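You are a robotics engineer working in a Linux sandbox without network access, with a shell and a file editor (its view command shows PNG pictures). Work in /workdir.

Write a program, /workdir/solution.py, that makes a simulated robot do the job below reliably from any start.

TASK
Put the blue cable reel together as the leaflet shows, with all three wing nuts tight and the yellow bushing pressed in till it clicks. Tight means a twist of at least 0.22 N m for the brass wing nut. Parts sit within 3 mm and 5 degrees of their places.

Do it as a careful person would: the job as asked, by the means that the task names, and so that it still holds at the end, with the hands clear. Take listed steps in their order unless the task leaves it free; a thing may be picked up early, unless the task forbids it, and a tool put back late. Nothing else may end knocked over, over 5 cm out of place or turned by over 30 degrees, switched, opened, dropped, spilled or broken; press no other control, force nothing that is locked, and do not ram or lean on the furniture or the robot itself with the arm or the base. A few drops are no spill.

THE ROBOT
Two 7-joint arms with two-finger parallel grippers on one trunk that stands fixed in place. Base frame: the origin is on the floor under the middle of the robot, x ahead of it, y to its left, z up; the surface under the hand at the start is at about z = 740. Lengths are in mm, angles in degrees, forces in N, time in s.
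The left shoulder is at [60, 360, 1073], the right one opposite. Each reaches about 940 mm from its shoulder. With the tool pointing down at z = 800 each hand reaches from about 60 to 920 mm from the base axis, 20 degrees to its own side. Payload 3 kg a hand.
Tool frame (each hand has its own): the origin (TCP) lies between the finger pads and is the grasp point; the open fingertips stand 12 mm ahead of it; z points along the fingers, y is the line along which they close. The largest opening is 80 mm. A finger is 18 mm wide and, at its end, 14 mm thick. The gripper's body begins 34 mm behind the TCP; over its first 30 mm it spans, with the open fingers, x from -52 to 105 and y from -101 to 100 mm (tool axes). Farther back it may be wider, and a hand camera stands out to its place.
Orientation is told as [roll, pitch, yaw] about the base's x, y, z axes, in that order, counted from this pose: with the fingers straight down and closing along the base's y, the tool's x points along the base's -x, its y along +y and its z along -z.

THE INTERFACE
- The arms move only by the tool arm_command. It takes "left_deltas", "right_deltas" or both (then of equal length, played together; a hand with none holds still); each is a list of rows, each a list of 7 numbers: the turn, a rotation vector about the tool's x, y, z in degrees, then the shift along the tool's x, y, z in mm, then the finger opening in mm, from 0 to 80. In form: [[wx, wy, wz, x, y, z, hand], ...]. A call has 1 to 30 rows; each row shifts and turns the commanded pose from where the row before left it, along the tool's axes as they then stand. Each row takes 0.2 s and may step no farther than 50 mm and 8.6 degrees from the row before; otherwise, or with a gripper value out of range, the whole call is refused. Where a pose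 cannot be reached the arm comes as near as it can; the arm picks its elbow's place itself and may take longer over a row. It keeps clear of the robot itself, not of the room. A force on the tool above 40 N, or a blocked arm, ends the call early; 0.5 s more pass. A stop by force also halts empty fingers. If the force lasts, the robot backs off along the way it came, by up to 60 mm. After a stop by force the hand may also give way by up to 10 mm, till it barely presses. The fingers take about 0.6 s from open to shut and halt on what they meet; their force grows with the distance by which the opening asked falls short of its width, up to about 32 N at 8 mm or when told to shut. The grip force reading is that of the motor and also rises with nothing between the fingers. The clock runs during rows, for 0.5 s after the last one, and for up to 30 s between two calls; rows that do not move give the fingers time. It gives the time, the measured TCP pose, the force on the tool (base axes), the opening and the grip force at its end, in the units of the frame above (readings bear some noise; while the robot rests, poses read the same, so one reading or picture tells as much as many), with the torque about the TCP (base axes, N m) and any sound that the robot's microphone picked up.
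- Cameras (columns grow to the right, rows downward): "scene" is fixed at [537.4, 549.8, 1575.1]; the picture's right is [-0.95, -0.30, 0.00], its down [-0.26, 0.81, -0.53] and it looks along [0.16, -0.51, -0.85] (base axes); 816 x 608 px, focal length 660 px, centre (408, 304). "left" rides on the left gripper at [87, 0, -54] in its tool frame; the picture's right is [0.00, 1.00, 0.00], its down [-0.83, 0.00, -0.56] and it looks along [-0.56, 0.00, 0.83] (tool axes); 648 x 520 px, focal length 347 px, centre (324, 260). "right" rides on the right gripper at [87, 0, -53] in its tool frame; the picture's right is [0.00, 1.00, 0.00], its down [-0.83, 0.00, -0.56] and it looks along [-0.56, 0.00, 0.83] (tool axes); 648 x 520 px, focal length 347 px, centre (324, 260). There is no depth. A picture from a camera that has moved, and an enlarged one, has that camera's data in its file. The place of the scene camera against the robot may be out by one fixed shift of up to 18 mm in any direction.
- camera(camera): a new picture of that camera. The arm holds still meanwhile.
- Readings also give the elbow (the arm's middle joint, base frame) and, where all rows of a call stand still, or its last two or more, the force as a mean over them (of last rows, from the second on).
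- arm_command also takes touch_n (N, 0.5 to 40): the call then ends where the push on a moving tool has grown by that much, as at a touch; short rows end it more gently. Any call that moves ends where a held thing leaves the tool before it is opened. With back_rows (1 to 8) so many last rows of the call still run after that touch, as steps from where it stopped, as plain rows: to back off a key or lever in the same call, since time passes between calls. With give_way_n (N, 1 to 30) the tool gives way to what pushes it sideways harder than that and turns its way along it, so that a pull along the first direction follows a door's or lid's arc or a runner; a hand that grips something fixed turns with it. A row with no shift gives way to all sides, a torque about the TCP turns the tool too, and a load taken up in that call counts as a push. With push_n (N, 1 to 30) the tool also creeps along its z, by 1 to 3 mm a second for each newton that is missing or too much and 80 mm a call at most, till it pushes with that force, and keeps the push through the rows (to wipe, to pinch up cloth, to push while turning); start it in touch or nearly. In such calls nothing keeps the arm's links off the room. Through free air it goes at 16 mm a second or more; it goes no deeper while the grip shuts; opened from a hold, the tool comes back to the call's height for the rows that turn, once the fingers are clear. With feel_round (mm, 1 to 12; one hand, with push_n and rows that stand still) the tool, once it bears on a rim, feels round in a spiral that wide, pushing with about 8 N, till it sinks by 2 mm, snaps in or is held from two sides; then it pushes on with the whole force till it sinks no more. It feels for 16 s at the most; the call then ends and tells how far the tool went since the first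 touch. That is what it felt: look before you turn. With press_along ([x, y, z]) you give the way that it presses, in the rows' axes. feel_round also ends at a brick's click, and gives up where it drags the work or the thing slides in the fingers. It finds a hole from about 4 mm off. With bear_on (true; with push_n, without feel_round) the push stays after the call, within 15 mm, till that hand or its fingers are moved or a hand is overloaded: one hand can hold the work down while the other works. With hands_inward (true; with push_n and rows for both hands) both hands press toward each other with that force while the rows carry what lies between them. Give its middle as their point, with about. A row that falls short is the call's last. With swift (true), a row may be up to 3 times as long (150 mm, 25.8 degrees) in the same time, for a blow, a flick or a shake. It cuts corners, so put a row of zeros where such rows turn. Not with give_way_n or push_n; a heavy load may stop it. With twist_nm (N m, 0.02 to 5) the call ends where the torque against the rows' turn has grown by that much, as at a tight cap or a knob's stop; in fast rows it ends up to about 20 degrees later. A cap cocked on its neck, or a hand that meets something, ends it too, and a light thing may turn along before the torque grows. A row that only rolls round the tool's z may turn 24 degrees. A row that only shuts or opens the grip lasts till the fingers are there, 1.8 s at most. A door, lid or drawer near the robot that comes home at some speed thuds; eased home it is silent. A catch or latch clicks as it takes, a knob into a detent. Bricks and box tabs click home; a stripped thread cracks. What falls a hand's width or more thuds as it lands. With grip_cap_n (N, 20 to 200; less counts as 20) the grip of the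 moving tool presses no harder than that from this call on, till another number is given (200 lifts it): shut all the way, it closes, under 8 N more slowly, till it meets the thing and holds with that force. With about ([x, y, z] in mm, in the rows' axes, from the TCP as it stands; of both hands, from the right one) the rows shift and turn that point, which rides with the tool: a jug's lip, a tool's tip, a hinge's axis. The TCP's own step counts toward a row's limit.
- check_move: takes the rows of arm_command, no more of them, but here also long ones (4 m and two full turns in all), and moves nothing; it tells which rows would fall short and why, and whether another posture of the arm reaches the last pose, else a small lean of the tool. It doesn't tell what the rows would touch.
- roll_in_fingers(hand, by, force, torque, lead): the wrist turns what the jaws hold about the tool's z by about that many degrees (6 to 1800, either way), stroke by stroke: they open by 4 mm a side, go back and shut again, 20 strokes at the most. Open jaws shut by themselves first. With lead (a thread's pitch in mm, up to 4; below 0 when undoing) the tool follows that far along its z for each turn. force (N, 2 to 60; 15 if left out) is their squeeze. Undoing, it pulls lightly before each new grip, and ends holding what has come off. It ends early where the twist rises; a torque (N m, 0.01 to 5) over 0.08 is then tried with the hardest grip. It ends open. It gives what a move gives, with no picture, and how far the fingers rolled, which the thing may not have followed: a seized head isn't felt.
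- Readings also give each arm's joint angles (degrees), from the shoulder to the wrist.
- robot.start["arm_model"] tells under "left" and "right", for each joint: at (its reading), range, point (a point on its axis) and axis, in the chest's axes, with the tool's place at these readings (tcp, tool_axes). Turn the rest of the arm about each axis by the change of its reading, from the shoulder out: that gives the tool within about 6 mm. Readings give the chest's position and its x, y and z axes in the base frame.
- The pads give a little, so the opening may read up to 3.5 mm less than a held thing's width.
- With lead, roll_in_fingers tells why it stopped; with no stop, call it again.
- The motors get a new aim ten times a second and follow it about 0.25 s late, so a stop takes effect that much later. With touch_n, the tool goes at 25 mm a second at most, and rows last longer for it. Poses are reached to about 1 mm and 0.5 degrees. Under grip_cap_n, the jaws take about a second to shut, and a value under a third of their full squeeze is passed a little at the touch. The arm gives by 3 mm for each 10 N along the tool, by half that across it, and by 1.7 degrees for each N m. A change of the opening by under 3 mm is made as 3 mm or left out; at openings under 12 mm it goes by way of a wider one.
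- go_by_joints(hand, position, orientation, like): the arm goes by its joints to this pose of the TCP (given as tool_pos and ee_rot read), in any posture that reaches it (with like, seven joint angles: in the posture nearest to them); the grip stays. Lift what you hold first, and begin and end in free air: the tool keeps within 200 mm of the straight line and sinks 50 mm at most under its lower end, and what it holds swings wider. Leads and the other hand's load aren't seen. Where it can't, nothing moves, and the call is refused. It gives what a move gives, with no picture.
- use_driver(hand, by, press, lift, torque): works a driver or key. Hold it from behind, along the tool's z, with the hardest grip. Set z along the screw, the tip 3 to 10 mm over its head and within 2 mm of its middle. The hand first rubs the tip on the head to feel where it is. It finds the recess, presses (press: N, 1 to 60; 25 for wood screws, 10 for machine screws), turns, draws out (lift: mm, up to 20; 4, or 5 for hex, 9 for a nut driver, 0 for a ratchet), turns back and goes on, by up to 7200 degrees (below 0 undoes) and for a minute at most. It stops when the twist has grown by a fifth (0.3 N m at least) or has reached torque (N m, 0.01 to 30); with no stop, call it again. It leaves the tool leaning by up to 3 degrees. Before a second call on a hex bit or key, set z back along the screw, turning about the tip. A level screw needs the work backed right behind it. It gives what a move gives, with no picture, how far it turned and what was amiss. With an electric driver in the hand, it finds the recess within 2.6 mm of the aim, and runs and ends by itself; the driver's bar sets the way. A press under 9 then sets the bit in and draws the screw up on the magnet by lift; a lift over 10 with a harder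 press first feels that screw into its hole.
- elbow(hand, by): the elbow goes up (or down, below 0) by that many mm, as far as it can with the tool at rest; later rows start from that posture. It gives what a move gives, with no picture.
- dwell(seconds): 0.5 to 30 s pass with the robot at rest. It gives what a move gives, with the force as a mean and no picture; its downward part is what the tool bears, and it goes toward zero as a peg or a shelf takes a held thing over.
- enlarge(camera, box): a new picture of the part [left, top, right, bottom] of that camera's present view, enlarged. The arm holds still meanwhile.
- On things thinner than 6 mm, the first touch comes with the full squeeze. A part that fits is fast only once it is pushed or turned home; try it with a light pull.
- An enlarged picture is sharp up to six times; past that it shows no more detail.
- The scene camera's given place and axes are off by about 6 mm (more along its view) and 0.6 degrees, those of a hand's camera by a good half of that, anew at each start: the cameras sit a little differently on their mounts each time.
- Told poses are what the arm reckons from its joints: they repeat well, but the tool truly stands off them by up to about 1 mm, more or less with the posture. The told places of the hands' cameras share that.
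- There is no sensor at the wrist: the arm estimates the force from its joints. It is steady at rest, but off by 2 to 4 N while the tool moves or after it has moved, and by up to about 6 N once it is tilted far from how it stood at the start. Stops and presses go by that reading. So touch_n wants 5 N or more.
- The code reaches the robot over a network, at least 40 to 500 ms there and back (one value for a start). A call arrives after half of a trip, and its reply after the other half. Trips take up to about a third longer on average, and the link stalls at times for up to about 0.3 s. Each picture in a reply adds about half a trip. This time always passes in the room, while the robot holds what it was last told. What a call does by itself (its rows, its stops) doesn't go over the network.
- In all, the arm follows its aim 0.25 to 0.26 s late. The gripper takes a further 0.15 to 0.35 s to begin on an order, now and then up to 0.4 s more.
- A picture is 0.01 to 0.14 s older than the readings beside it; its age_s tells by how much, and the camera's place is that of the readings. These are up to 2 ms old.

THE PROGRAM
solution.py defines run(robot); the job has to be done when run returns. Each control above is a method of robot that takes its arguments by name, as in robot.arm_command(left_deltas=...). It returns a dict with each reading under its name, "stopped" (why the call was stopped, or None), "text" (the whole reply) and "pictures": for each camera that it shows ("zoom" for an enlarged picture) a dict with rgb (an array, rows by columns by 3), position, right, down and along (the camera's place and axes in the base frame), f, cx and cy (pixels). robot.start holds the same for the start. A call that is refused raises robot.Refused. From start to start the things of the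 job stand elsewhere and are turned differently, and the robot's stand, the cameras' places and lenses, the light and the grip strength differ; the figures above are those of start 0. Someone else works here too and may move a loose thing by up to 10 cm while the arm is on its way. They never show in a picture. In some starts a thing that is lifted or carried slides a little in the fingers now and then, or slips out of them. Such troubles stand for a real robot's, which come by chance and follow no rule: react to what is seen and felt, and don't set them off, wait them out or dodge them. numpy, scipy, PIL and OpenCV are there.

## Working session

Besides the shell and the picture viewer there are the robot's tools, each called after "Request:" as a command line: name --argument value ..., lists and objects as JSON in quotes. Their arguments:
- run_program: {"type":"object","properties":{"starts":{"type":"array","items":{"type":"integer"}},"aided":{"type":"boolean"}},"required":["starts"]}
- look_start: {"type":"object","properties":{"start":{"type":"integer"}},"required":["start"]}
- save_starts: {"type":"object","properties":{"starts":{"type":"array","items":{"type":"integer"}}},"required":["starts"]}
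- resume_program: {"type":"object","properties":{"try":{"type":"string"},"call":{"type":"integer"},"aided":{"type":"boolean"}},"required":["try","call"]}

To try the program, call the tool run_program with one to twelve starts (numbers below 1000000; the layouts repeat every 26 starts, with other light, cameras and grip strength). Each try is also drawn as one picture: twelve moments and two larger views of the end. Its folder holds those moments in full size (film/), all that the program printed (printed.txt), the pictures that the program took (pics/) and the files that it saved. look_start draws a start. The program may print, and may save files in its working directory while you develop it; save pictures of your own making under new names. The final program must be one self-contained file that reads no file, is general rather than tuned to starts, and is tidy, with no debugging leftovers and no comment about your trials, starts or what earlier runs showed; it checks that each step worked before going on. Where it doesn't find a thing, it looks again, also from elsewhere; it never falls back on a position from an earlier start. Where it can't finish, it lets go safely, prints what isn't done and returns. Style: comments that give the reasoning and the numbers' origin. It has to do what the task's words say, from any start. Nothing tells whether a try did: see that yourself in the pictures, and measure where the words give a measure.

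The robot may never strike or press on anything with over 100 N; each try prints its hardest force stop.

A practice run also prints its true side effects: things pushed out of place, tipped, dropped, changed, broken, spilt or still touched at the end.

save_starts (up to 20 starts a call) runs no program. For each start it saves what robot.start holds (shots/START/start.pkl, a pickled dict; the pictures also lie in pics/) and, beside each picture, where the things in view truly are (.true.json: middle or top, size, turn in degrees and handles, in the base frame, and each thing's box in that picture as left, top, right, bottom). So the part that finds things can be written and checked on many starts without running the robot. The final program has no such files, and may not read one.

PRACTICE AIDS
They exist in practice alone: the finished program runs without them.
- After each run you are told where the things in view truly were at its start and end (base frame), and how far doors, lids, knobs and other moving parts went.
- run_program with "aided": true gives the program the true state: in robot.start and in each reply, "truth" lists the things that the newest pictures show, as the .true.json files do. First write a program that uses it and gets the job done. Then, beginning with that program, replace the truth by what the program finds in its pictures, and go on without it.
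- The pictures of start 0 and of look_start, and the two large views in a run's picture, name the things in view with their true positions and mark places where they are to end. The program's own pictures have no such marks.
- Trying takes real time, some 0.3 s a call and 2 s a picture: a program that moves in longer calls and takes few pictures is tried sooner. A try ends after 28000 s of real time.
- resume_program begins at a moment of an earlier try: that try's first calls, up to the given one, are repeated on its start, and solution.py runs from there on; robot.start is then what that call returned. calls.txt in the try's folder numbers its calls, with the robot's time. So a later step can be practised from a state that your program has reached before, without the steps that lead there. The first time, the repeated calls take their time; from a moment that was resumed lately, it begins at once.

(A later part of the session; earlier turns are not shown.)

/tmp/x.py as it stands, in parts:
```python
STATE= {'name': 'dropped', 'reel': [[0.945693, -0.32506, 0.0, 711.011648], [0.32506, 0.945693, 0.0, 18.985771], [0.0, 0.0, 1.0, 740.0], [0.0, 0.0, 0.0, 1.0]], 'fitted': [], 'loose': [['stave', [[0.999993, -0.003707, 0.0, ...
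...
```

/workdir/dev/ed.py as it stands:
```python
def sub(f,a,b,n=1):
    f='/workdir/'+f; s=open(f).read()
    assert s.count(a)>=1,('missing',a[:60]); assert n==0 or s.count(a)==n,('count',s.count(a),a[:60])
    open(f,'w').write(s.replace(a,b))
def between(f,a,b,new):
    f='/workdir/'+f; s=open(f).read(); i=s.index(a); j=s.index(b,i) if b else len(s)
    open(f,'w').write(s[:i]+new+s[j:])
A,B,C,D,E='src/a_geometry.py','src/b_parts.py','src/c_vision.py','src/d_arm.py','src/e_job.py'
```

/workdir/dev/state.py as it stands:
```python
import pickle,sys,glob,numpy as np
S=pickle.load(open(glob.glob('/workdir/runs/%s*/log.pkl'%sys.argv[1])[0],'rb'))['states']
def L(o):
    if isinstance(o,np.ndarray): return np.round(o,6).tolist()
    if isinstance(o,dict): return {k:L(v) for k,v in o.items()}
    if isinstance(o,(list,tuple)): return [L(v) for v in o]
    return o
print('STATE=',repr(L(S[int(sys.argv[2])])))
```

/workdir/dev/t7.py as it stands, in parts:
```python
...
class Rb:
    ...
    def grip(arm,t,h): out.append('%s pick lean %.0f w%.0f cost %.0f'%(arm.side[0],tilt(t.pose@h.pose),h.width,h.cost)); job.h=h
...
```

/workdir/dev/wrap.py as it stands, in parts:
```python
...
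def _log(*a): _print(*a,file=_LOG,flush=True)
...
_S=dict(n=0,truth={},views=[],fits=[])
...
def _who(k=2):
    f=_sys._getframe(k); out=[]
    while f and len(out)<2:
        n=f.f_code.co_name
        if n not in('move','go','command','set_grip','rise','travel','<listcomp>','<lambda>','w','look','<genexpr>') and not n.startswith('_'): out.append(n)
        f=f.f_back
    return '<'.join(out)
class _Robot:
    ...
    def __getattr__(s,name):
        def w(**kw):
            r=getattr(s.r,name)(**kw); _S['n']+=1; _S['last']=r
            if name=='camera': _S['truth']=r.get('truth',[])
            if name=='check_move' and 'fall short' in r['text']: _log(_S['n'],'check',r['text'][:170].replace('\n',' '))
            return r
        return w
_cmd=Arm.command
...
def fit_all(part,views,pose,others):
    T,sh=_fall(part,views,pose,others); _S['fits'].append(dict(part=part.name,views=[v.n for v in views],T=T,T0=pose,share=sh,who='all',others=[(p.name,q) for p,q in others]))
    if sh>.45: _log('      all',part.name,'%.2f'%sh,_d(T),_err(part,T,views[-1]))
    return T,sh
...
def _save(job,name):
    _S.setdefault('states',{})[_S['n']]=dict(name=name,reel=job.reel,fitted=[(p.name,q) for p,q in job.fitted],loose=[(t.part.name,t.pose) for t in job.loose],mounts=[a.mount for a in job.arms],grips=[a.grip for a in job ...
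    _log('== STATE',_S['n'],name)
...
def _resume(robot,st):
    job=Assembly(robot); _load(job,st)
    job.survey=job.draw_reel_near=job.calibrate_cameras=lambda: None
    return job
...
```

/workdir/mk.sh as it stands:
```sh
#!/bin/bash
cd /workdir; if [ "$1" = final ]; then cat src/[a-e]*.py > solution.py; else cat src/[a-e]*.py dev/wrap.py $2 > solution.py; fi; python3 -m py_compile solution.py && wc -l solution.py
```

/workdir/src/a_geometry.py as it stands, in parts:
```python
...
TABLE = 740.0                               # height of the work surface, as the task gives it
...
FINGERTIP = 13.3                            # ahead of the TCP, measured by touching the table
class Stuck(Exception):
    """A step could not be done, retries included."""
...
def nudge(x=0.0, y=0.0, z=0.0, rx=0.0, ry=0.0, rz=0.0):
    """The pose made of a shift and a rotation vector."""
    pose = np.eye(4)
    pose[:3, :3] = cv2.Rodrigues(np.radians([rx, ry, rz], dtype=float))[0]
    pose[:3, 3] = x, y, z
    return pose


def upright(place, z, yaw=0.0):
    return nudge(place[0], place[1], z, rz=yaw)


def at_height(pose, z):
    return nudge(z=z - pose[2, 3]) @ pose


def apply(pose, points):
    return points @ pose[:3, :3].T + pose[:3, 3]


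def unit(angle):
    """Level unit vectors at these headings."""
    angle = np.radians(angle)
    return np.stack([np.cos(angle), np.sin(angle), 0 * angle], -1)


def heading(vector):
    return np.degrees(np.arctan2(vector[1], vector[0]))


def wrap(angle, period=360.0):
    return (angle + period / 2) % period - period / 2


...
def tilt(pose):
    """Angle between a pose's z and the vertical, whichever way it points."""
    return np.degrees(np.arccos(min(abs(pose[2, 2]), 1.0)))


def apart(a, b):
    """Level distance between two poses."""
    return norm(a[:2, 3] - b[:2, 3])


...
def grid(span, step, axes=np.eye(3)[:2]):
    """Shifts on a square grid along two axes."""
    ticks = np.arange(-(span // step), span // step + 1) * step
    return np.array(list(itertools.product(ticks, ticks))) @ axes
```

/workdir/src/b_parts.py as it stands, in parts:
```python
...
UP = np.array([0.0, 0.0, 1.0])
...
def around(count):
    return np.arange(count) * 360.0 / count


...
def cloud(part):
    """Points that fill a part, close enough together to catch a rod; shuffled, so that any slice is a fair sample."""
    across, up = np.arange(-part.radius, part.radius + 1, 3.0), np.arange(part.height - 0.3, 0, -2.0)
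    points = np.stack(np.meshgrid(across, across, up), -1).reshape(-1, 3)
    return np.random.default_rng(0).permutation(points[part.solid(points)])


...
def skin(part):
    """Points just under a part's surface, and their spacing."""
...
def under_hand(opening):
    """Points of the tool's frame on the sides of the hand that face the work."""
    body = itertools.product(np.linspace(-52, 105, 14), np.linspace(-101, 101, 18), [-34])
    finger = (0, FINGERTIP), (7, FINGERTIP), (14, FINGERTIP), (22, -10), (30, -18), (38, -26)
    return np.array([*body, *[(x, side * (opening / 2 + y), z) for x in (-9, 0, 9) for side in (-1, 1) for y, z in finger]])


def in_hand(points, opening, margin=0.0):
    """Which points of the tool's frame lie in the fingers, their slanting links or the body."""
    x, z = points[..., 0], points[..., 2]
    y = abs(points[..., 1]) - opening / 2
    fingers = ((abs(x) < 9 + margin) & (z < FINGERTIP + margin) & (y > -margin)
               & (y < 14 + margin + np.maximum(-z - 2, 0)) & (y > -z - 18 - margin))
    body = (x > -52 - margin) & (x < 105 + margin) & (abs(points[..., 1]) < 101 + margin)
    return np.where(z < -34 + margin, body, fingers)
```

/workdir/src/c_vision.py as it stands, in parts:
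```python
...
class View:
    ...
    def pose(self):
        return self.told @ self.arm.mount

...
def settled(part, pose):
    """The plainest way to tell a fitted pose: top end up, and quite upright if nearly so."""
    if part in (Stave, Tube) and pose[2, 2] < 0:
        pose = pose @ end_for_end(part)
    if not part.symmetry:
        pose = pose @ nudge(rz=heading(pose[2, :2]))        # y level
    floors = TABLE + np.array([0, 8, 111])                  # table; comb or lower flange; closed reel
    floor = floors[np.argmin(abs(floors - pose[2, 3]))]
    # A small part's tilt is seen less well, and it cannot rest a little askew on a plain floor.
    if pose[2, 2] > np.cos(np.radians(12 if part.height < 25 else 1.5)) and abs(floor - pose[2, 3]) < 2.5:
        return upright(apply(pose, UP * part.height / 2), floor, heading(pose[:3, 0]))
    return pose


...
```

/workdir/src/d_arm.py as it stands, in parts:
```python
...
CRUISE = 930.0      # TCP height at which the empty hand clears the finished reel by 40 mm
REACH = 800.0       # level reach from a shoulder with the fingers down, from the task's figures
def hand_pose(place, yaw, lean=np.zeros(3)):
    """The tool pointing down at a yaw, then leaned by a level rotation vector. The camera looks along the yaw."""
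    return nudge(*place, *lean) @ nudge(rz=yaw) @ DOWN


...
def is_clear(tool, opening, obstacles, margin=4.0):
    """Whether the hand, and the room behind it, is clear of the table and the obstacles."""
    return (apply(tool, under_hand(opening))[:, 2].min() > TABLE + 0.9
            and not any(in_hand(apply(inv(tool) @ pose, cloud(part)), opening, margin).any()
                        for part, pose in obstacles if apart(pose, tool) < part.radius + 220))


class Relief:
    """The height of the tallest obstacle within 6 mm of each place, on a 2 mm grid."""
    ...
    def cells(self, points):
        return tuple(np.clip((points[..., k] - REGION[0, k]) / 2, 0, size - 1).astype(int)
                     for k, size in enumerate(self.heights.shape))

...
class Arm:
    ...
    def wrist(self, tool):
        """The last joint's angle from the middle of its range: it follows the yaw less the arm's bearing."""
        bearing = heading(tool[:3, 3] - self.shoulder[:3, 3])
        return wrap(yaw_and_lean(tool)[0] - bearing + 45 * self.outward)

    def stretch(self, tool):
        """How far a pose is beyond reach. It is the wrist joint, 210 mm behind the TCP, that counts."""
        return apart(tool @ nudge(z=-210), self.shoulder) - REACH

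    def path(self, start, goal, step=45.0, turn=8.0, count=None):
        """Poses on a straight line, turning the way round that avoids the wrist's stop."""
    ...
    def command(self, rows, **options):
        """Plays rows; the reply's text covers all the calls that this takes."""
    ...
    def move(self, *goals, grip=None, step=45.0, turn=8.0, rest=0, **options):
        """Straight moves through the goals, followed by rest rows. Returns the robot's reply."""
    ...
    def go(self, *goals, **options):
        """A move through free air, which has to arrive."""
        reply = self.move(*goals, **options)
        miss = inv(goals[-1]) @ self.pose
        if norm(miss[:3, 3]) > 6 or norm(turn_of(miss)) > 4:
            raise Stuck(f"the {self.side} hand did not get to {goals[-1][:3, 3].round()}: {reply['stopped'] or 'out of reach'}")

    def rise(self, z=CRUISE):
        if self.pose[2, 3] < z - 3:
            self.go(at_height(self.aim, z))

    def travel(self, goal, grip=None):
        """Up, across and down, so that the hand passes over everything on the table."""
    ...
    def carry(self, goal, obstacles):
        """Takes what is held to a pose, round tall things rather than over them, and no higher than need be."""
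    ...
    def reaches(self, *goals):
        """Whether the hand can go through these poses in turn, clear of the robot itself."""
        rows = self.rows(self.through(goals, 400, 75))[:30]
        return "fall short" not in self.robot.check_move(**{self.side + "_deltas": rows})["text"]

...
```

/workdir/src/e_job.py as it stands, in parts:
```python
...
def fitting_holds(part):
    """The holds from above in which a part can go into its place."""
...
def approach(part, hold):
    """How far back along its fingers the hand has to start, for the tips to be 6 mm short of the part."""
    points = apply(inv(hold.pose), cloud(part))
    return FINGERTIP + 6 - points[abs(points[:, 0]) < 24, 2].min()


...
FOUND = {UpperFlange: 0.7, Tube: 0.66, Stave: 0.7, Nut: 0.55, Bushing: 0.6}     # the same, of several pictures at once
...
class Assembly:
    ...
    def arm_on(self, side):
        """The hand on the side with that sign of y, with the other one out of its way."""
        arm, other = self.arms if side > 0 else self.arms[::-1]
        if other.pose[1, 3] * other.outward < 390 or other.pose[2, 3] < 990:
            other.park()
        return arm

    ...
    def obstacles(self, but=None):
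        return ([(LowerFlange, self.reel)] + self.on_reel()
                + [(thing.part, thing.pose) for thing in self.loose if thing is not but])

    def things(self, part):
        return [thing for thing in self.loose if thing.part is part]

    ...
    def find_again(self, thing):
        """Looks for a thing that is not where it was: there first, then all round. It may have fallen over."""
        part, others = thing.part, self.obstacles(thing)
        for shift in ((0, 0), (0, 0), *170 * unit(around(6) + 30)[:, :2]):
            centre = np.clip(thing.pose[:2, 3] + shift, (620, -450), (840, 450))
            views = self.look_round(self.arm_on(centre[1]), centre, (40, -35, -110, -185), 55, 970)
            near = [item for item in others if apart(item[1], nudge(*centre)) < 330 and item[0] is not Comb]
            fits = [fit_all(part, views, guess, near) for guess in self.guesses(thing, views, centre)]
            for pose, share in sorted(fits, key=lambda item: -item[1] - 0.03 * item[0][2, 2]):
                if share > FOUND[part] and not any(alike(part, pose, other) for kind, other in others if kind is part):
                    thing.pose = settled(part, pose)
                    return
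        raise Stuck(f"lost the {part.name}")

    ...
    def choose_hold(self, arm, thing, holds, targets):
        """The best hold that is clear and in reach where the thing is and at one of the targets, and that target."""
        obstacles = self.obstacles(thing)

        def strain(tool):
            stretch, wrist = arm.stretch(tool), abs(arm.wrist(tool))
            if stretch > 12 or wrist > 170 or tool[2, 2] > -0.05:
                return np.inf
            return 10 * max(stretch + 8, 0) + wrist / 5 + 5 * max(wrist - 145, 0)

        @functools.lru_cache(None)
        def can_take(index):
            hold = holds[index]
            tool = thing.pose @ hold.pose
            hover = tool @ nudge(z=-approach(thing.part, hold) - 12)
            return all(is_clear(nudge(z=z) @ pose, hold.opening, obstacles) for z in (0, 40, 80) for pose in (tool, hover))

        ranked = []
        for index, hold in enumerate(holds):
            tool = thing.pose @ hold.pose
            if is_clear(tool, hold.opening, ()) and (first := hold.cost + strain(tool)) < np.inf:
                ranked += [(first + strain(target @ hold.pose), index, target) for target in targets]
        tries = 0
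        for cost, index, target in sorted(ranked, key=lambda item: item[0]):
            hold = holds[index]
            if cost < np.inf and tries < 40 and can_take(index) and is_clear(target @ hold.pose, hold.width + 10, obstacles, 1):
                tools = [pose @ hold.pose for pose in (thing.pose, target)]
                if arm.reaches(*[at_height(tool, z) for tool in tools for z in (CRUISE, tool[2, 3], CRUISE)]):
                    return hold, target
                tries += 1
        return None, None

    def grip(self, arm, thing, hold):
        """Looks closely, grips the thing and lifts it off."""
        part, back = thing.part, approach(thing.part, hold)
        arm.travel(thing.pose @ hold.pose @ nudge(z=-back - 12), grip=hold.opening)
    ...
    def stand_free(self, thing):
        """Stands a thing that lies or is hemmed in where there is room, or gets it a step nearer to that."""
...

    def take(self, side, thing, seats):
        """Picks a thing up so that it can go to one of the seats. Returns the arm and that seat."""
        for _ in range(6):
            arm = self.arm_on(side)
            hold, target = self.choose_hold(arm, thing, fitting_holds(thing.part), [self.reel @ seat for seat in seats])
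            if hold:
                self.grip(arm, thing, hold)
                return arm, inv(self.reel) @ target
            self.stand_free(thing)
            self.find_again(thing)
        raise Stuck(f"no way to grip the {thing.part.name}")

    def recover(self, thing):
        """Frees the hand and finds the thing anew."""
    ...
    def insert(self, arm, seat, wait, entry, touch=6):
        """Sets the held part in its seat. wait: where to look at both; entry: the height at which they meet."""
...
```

View /workdir/pics/m.png

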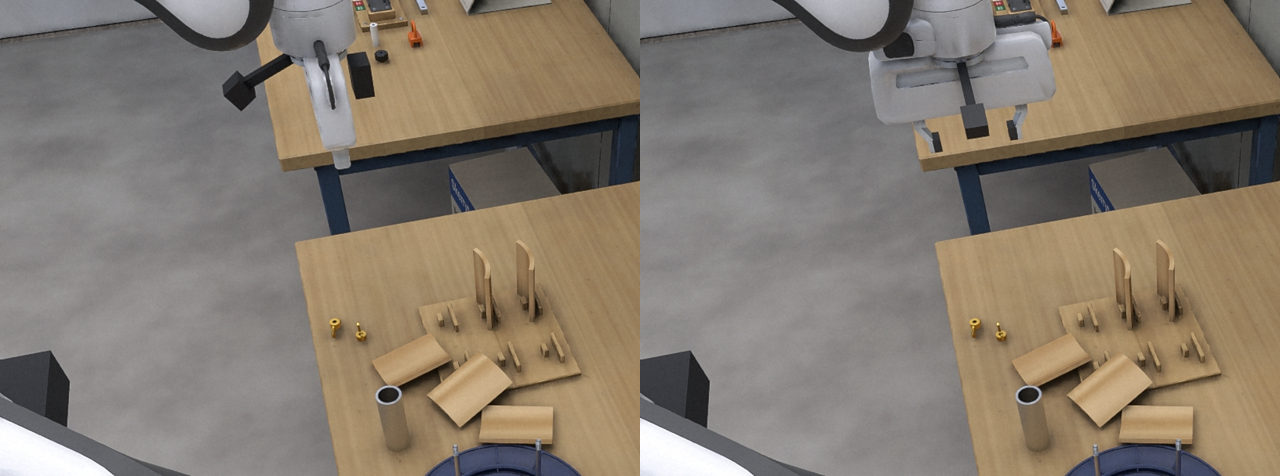

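```bash
cd /workdir && python3 - <<'E'
import sys; sys.path.insert(0,'dev')
from ed import *
sub(B,'''    body = itertools.product(np.linspace(-52, 105, 14), np.linspace(-101, 101, 18), [-34])
''','''    body = [*itertools.product(np.linspace(-32, 32, 7), np.linspace(-101, 101, 18), [-34]),
            *itertools.product(np.linspace(-52, 105, 14), np.linspace(-30, 30, 6), [-34])]
''')
sub(B,'''    """Which points of the tool's frame lie in the fingers, their slanting links or the body."""
''','''    """Which points of the tool's frame lie in the fingers, their slanting links or the body.

    Within the bounds that the task gives, the body is seen to be a cross: a slab along y and the
    camera's bracket along x. The wrist behind it is taken to fill the bounds.
    """
''')
sub(B,'''    body = (x > -52 - margin) & (x < 105 + margin) & (abs(points[..., 1]) < 101 + margin)
''','''    body = ((x > -52 - margin) & (x < 105 + margin) & (abs(points[..., 1]) < 101 + margin)
            & ((abs(x) < 32 + margin) | (abs(points[..., 1]) < 30 + margin) | (z < -100)))
''')
sub(D,'''        """How far a pose is beyond reach. It is the wrist joint, 210 mm behind the TCP, that counts."""
        return apart(tool @ nudge(z=-210), self.shoulder) - REACH
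''','''        """How far a pose is beyond reach: the wrist lies 210 mm behind the TCP and 88 mm to any side."""
        x, y, z = apply(inv(tool), self.shoulder[:3, 3])
        return np.hypot(np.hypot(x, y) - 88, z + 210) - (REACH - 86)
''')
between(E,"            hold = holds[index]\n            tool = thing.pose @ hold.pose\n            hover","        ranked = []",'''            hold = holds[index]
            tool = thing.pose @ hold.pose
            hover = tool @ nudge(z=-approach(thing.part, hold) - 12)
            return (all(is_clear(nudge(z=z) @ pose, hold.opening, obstacles) for z in (0, 40, 80) for pose in (tool, hover))
                    and arm.reaches(at_height(hover, CRUISE), hover, tool))

''')
sub(E,"if cost < np.inf and tries < 40 and can_take(index) and is_clear(target @ hold.pose, hold.width + 10, obstacles, 1):","if cost < np.inf and tries < 25 and is_clear(target @ hold.pose, hold.width + 10, obstacles, 1) and can_take(index):")
sub(E,"if stretch > 12 or wrist","if stretch > 8 or wrist")
sub(C,'''    floors = TABLE + np.array''','''    pose = nudge(z=max(TABLE - apply(pose, skin(part)[0])[:, 2].min(), 0)) @ pose
    floors = TABLE + np.array''')
sub(C,"abs(floor - pose[2, 3]) < 2.5:","abs(floor - pose[2, 3]) < 3:")
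sub(E,"fits = [fit_all(part, views, guess, near) for guess in","fits = [fit_all(part, views, settled(part, guess), near) for guess in")
between(E,"        obstacles = self.obstacles(thing)\n        relief, points = Relief","    def take(self, side",'''        obstacles = self.obstacles(thing)
        relief, points = Relief(obstacles), apply(thing.pose, cloud(thing.part))
        middle = points.mean(0)
        top = np.append(middle[:2], points[norm(points[:, :2] - middle[:2], axis=1) < 15, 2].max())
        arm = self.arm_on(middle[1])

        def crowding(shifts):
            moved = points[:300] + shifts[:, None]
            return np.clip(relief.heights[relief.cells(moved)] - moved[..., 2], 0, 10).mean()

        def cost(way):
            """How much it runs into on the way, how much is round it at the end, and how far off it is then."""
            return (3 * crowding(np.linspace(0, way, 8)) + crowding(way + grid(30, 15) - 8 * UP) + norm(way) / 1000
                    + max(apart(nudge(*middle + way), arm.shoulder) - (REACH - 130), 0) / 50)

        # Leaning back, the hand reaches further.
        leans = np.outer((0, 25, 42), unit(heading(middle - arm.shoulder[:3, 3]) - 90))
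        tools = [hand_pose(top + 9 * np.sin(np.radians(norm(lean))) * UP, yaw, lean) @ nudge(z=-FINGERTIP) for lean in leans for yaw in around(24)]
        tools = [tool for tool in sorted(tools, key=lambda tool: 10 * tilt(tool) + abs(arm.wrist(tool)))
                 if arm.stretch(tool) < 8 and is_clear(tool, 14, obstacles, 2) and is_clear(nudge(z=60) @ tool, 14, obstacles, 2)]
        ways = [length * unit(angle) for length in (35, 70, 110) for angle in around(16) if (middle + length * unit(angle))[0] > 590]
        for way, tool in itertools.product(sorted(ways, key=cost), tools):
            if (all(is_clear(nudge(*way * part) @ tool, 14, obstacles, 2) for part in (0.33, 0.67, 1))
                    and arm.reaches(at_height(tool, tool[2, 3] + 100), tool, nudge(*way) @ tool)):
                arm.travel(nudge(z=12) @ tool, grip=14)
                arm.move(nudge(z=-8) @ tool, step=3, touch_n=5)
                arm.move(nudge(*way) @ arm.aim, step=6, push_n=6, press_along=(-arm.pose[2, :3]).tolist())
                arm.rise()
                thing.pose = nudge(*way) @ thing.pose
                return
        raise Stuck(f"no way to grip the {thing.part.name}")

''')
sub('dev/wrap.py',"            if name=='check_move' and 'fall short' in r['text']: _log(_S['n'],'check',r['text'][:170].replace('\\n',' '))\n","            if name=='check_move' and 'fall short' in r['text']: _log(_S['n'],'check',_who(),r['text'][:130].replace('\\n',' '))\n")
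E
python3 dev/t7.py 2>&1 | head -5; cat > dev/x3.py <<'E'
def _drop(job,thing,z,to,turn=0,lean=0,speed=20):
    arm=job.arm_on(thing.pose[1,3])
    hold,_=job.choose_hold(arm,thing,fitting_holds(thing.part),[thing.pose])
    job.grip(arm,thing,hold)
    to=np.array(to,float); way=to-thing.pose[:2,3]; way/=norm(way)
    start=nudge(*(to-1.5*speed*way),TABLE+z,rx=lean)@nudge(rz=turn if turn else heading(thing.pose[:3,0]))
    arm.carry(start,job.obstacles(thing)); arm.go(start@inv(arm.held))
    rows=arm.rows(arm.path(arm.aim,nudge(*4*speed*way)@arm.aim,speed,8))
    for r in rows: r[6]=min(arm.width+24,80)
    arm.grip=rows[0][6]; arm.thing=None; arm.command(rows); arm.aim=arm.pose
    thing.pose=upright(to,740); job.find_again(thing)
def _stand(job,t):
    for k in range(4):
        if t.pose[2,2]>.999: break
        try: job.stand_free(t); job.find_again(t)
        except Astray as e: _log('ASTRAY'); job.recover(t)
        except Stuck as e: _log('STUCK',e); break
    _save(job,'stood')
E
(python3 dev/state.py 026 221; cat dev/x3.py; cat <<'E2'
def experiment(robot):
    job=_resume(robot,STATE)
    nuts=sorted(job.things(Nut),key=lambda t:t.pose[1,3])
    for t,z,to,turn,lean in((nuts[0],45,(660,-330),180,-50),(job.things(Bushing)[0],40,(700,-260),0,58),(nuts[1],60,(620,200),1,60)):
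        try: _drop(job,t,z,to,turn,lean,10); _stand(job,t)
        except (Astray,Stuck) as e: _log('FAIL',e); job.left.thing=job.right.thing=None
E2
) > /tmp/x.py; ./mk.sh dev /tmp/x.py
```

```text
free cvx l pick lean 20 w70 cost 180 -> [606. 465. 837.] z2 -1.00 lean 70; 1s
gap ccv l pick lean 0 w70 cost 170 -> [582. 311. 746.] z2 0.00 lean 0; l pick lean 37 w70 cost 163 -> [606. 465. 742.] z2 1.00 lean 53; 3s
gap ccv l pick lean 0 w70 cost 170 -> [630. 229. 746.] z2 0.00 lean 0; l pick lean 37 w70 cost 163 -> [606. 465. 837.] z2 -1.00 lean 53; 3s
gap cvx drag l pick lean 20 w70 cost 180 -> [606. 465. 742.] z2 1.00 lean 70; 3s
tube l pick lean 37 w32 cost 118 -> [600. 255. 833.] z2 -1.00 lean 53; 1s
1847 solution.py
```

Request:
resume_program --try "026_start4" --call 221 --aided true

```text
start 4: the program ran to its end; ended at 747 s after 192 calls; force stops 1, the hardest at 40 N; side effects: rl bush on the floor; picture: runs/033_start4/film.png
truly, at the start (base frame, mm): lower reel flange middle [724.0, 18.0, 801.0], turned -106.0 degrees; barrel stave middle [723.0, 373.0, 795.0], turned -88.0 degrees; barrel stave middle [786.0, 376.0, 795.0], turned -88.0 degrees; barrel stave middle [849.0, 378.0, 795.0], turned -88.0 degrees; barrel stave middle [728.0, 269.0, 795.0], turned -88.0 degrees; barrel stave middle [791.0, 272.0, 795.0], turned -88.0 degrees; barrel stave middle [854.0, 274.0, 795.0], turned -88.0 degrees; axle tube middle [596.0, 207.0, 785.0], turned -86.0 degrees; upper reel flange middle [783.0, -286.0, 755.0], turned -89.0 degrees; axle bushing middle [594.0, -177.0, 751.0], turned -65.0 degrees; brass wing nut middle [645.0, 218.0, 749.0], turned -120.0 degrees; brass wing nut middle [638.0, 282.0, 749.0], turned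 -72.0 degrees; brass wing nut middle [622.0, -308.0, 749.0], turned -111.0 degrees
truly, at the end (base frame, mm): lower reel flange middle [717.0, -54.0, 801.0], turned 157.0 degrees; barrel stave middle [675.0, 0.0, 796.0], turned 38.0 degrees; barrel stave middle [742.0, 2.0, 796.0], turned -23.0 degrees; barrel stave middle [793.0, -44.0, 796.0], turned -83.0 degrees; barrel stave middle [757.0, -108.0, 795.0], turned -143.0 degrees; barrel stave middle [691.0, -116.0, 795.0], turned 158.0 degrees; barrel stave middle [642.0, -63.0, 796.0], turned 97.0 degrees; axle tube middle [716.0, -54.0, 802.0], turned 161.0 degrees; upper reel flange middle [666.0, 73.0, 813.0], turned -57.0 degrees; brass wing nut middle [622.0, 174.0, 746.0], turned -171.0 degrees; brass wing nut middle [638.0, 282.0, 749.0], turned -72.0 degrees; brass wing nut middle [656.0, -322.0, 746.0], turned 34.0 degrees
DROP 157 carry<experiment [632.9 194.4 817.4]
DROP 158 experiment<run [633.5 195.7 807.7]
```

```bash
cd /workdir && cat > dev/brief.sh <<'E'
#!/bin/bash
# brief.sh RUN [regex to keep]
grep -hE "${2:-FOUND|HOLD|STUCK|FAIL|ASTRAY|STATE|Stopped|DROP|drag_free|thud}" /workdir/runs/$1*/log.txt | sed 's/; the commanded.*//' | cut -c1-${W:-160} | head -${N:-50}
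E
chmod +x dev/brief.sh; dev/brief.sh 033; grep -c " check " runs/033*/log.txt
```

```text
    HOLD right wing nut cost 0 w14 lean 0 -> 0 [ 624.7 -305.5  740. ] y70.7 t0.0
    FOUND wing nut [ 659.4 -306.3  751.5] y-163.4 t57.5 z2 -0.54 xup 0.01 ERR [-1.   1.4  0.4] y0.6 truetilt 119
    HOLD right wing nut cost 225 w33 lean 18 -> 85 [ 687.1 -107.4  856.4] y150.0 t20.0
ASTRAY
    FOUND wing nut [ 653.6 -314.8  749.3] y35.3 t85.0 z2 -0.09 xup 0.37 ERR [-1.6  1.1  1.5] y0.3 truetilt 90
== STATE 43 recover
45 r drag_free<stand_free [ 650.5 -309.5  930. ] y44.8 l0.2 f [1.5 2.6 2.6] m-0.19 w 14.5 g 0.0 q7 -33 t467 r80 
46 r drag_free<stand_free [ 651.  -309.2  780.4] y44.8 l0.1 f [-0.4  2.7  2.5] m-0.05 w 14.5 g 0.1 q7 -26 t469 r81 
47 r drag_free<stand_free [ 650.9 -309.2  766.7] y44.8 l0.1 f [1.2 3.  1.6] m-0.03 w 14.5 g 0.1 q7 -26 t471 r82 stopped in row 7 (right hand): touch
48 r drag_free<stand_free [ 685.7 -309.6  761.4] y44.9 l0.1 f [-0.8  1.6  3. ] m-0.10 w 14.5 g 0.1 q7 -27 t473 r84 
49 r drag_free<stand_free [ 685.5 -309.5  929.6] y44.8 l0.1 f [ 0.5  0.5 -0.3] m-0.13 w 14.5 g 0.1 q7 -32 t474 r86 
    FOUND wing nut [ 660.  -315.   751.8] y22.4 t57.2 z2 -0.54 xup -0.03 ERR [-1.2  1.3  0.7] y0.4 truetilt 119
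    HOLD right wing nut cost 225 w33 lean 18 -> 85 [ 687.2 -107.2  856.5] y-30.0 t20.0
ASTRAY
    FOUND wing nut [ 662.3 -318.   752.1] y-158.4 t56.2 z2 -0.56 xup 0.03 ERR [-0.8  1.2  0.9] y-0.4 truetilt 119
== STATE 78 recover
    HOLD right wing nut cost 250 w33 lean 19 -> 85 [ 687.5 -107.1  856.4] y150.0 t20.0
ASTRAY
    FOUND wing nut [ 659.6 -327.3  751.8] y-146.6 t56.9 z2 -0.55 xup 0.02 ERR [-0.9  1.3  0.6] y-0.6 truetilt 119
== STATE 99 recover
== STATE 99 stood
    HOLD right bushing cost 0 w39 lean 0 -> 0 [ 597.4 -175.8  740. ] y0.0 t0.0
    FOUND bushing [ 689.8 -260.9  757.6] y64.5 t77.3 z2 0.22 xup 0.98 ERR [-0.8  0.4  2.1] y0.0 truetilt 74
    HOLD right bushing cost 103 w39 lean 24 -> 53 [632.9 -71.5 853.9] y180.0 t0.0
    FOUND bushing [633.2 -70.7 851. ] y23.7 t0.0 z2 1.00 xup 0.00 ERR [-0.8  1.3  0. ] y0.0 truetilt 0
== STATE 146 stood
    HOLD left wing nut cost 0 w14 lean 0 -> 0 [644.4 213.5 740. ] y60.0 t0.0
157 l carry<experiment [632.9 194.4 817.4] y-179.8 l59.7 f [-2.   1.1  2.4] m-0.46 w 13.6 g 42.9 q7 -130 t681 r276 heard: thud, thud stops so far: 1, the hardes
158 l experiment<run [633.5 195.7 807.7] y-179.0 l59.9 f [-2.1  2.3  2. ] m-0.42 w 13.6 g 43.0 q7 -129 t682 r278 heard: thud stops so far: 1, the hardest at 40 
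    FOUND wing nut [621.9 179.3 752.1] y6.7 t54.9 z2 -0.58 xup -0.01 ERR [-0.3 -1.5  0.7] y0.7 truetilt 119
    HOLD left wing nut cost 230 w33 lean 5 -> 87 [686.6  87.6 857.9] y30.0 t33.0
ASTRAY
    FOUND wing nut [621.9 180.3 752.1] y8.0 t56.4 z2 -0.55 xup -0.03 ERR [ 0.9 -1.6  0.9] y-1.0 truetilt 119
FAIL lost sight of the reel
0
```

```bash
cd /workdir && ls && ls dev src runs | head -100 && wc -l src/*.py && cat mk.sh
```

```text
__pycache__
dev
lay.py
mk.sh
old
pics
runs
shots
solution.py
src
start0
dev:
base0.py
base1.py
brief.sh
c1.py
ed.py
g1.py
g2.py
g3.py
g4.py
geo.py
mock.py
mont.py
mountL.pkl
off.py
p0.pkl
res.sh
resid.py
show.py
state.py
t1.py
t2.py
t3.py
t4.py
t5.py
t6.py
t7.py
wrap.py
x1.py
x2.py
x3.py

runs:
002_start0
003_start0
004_start0
005_start0
006_start0
007_start0
008_start0
009_start0
010_start0
011_start0
012_start0
013_start0
014_start0
015_start0
016_start0
017_start0
018_start0
019_start0
020_start0
021_start0
022_start3
022_start4
023_start3
023_start4
024_start4
025_start4
026_start4
027_start4
028_start4
029_start4
030_start1
031_start1
032_start1
033_start4

src:
a_geometry.py
b_parts.py
c_vision.py
d_arm.py
e_job.py
  101 src/a_geometry.py
  287 src/b_parts.py
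  351 src/c_vision.py
  210 src/d_arm.py
  764 src/e_job.py
 1713 total
#!/bin/bash
cd /workdir; if [ "$1" = final ]; then cat src/[a-e]*.py > solution.py; else cat src/[a-e]*.py dev/wrap.py $2 > solution.py; fi; python3 -m py_compile solution.py && wc -l solution.py
```

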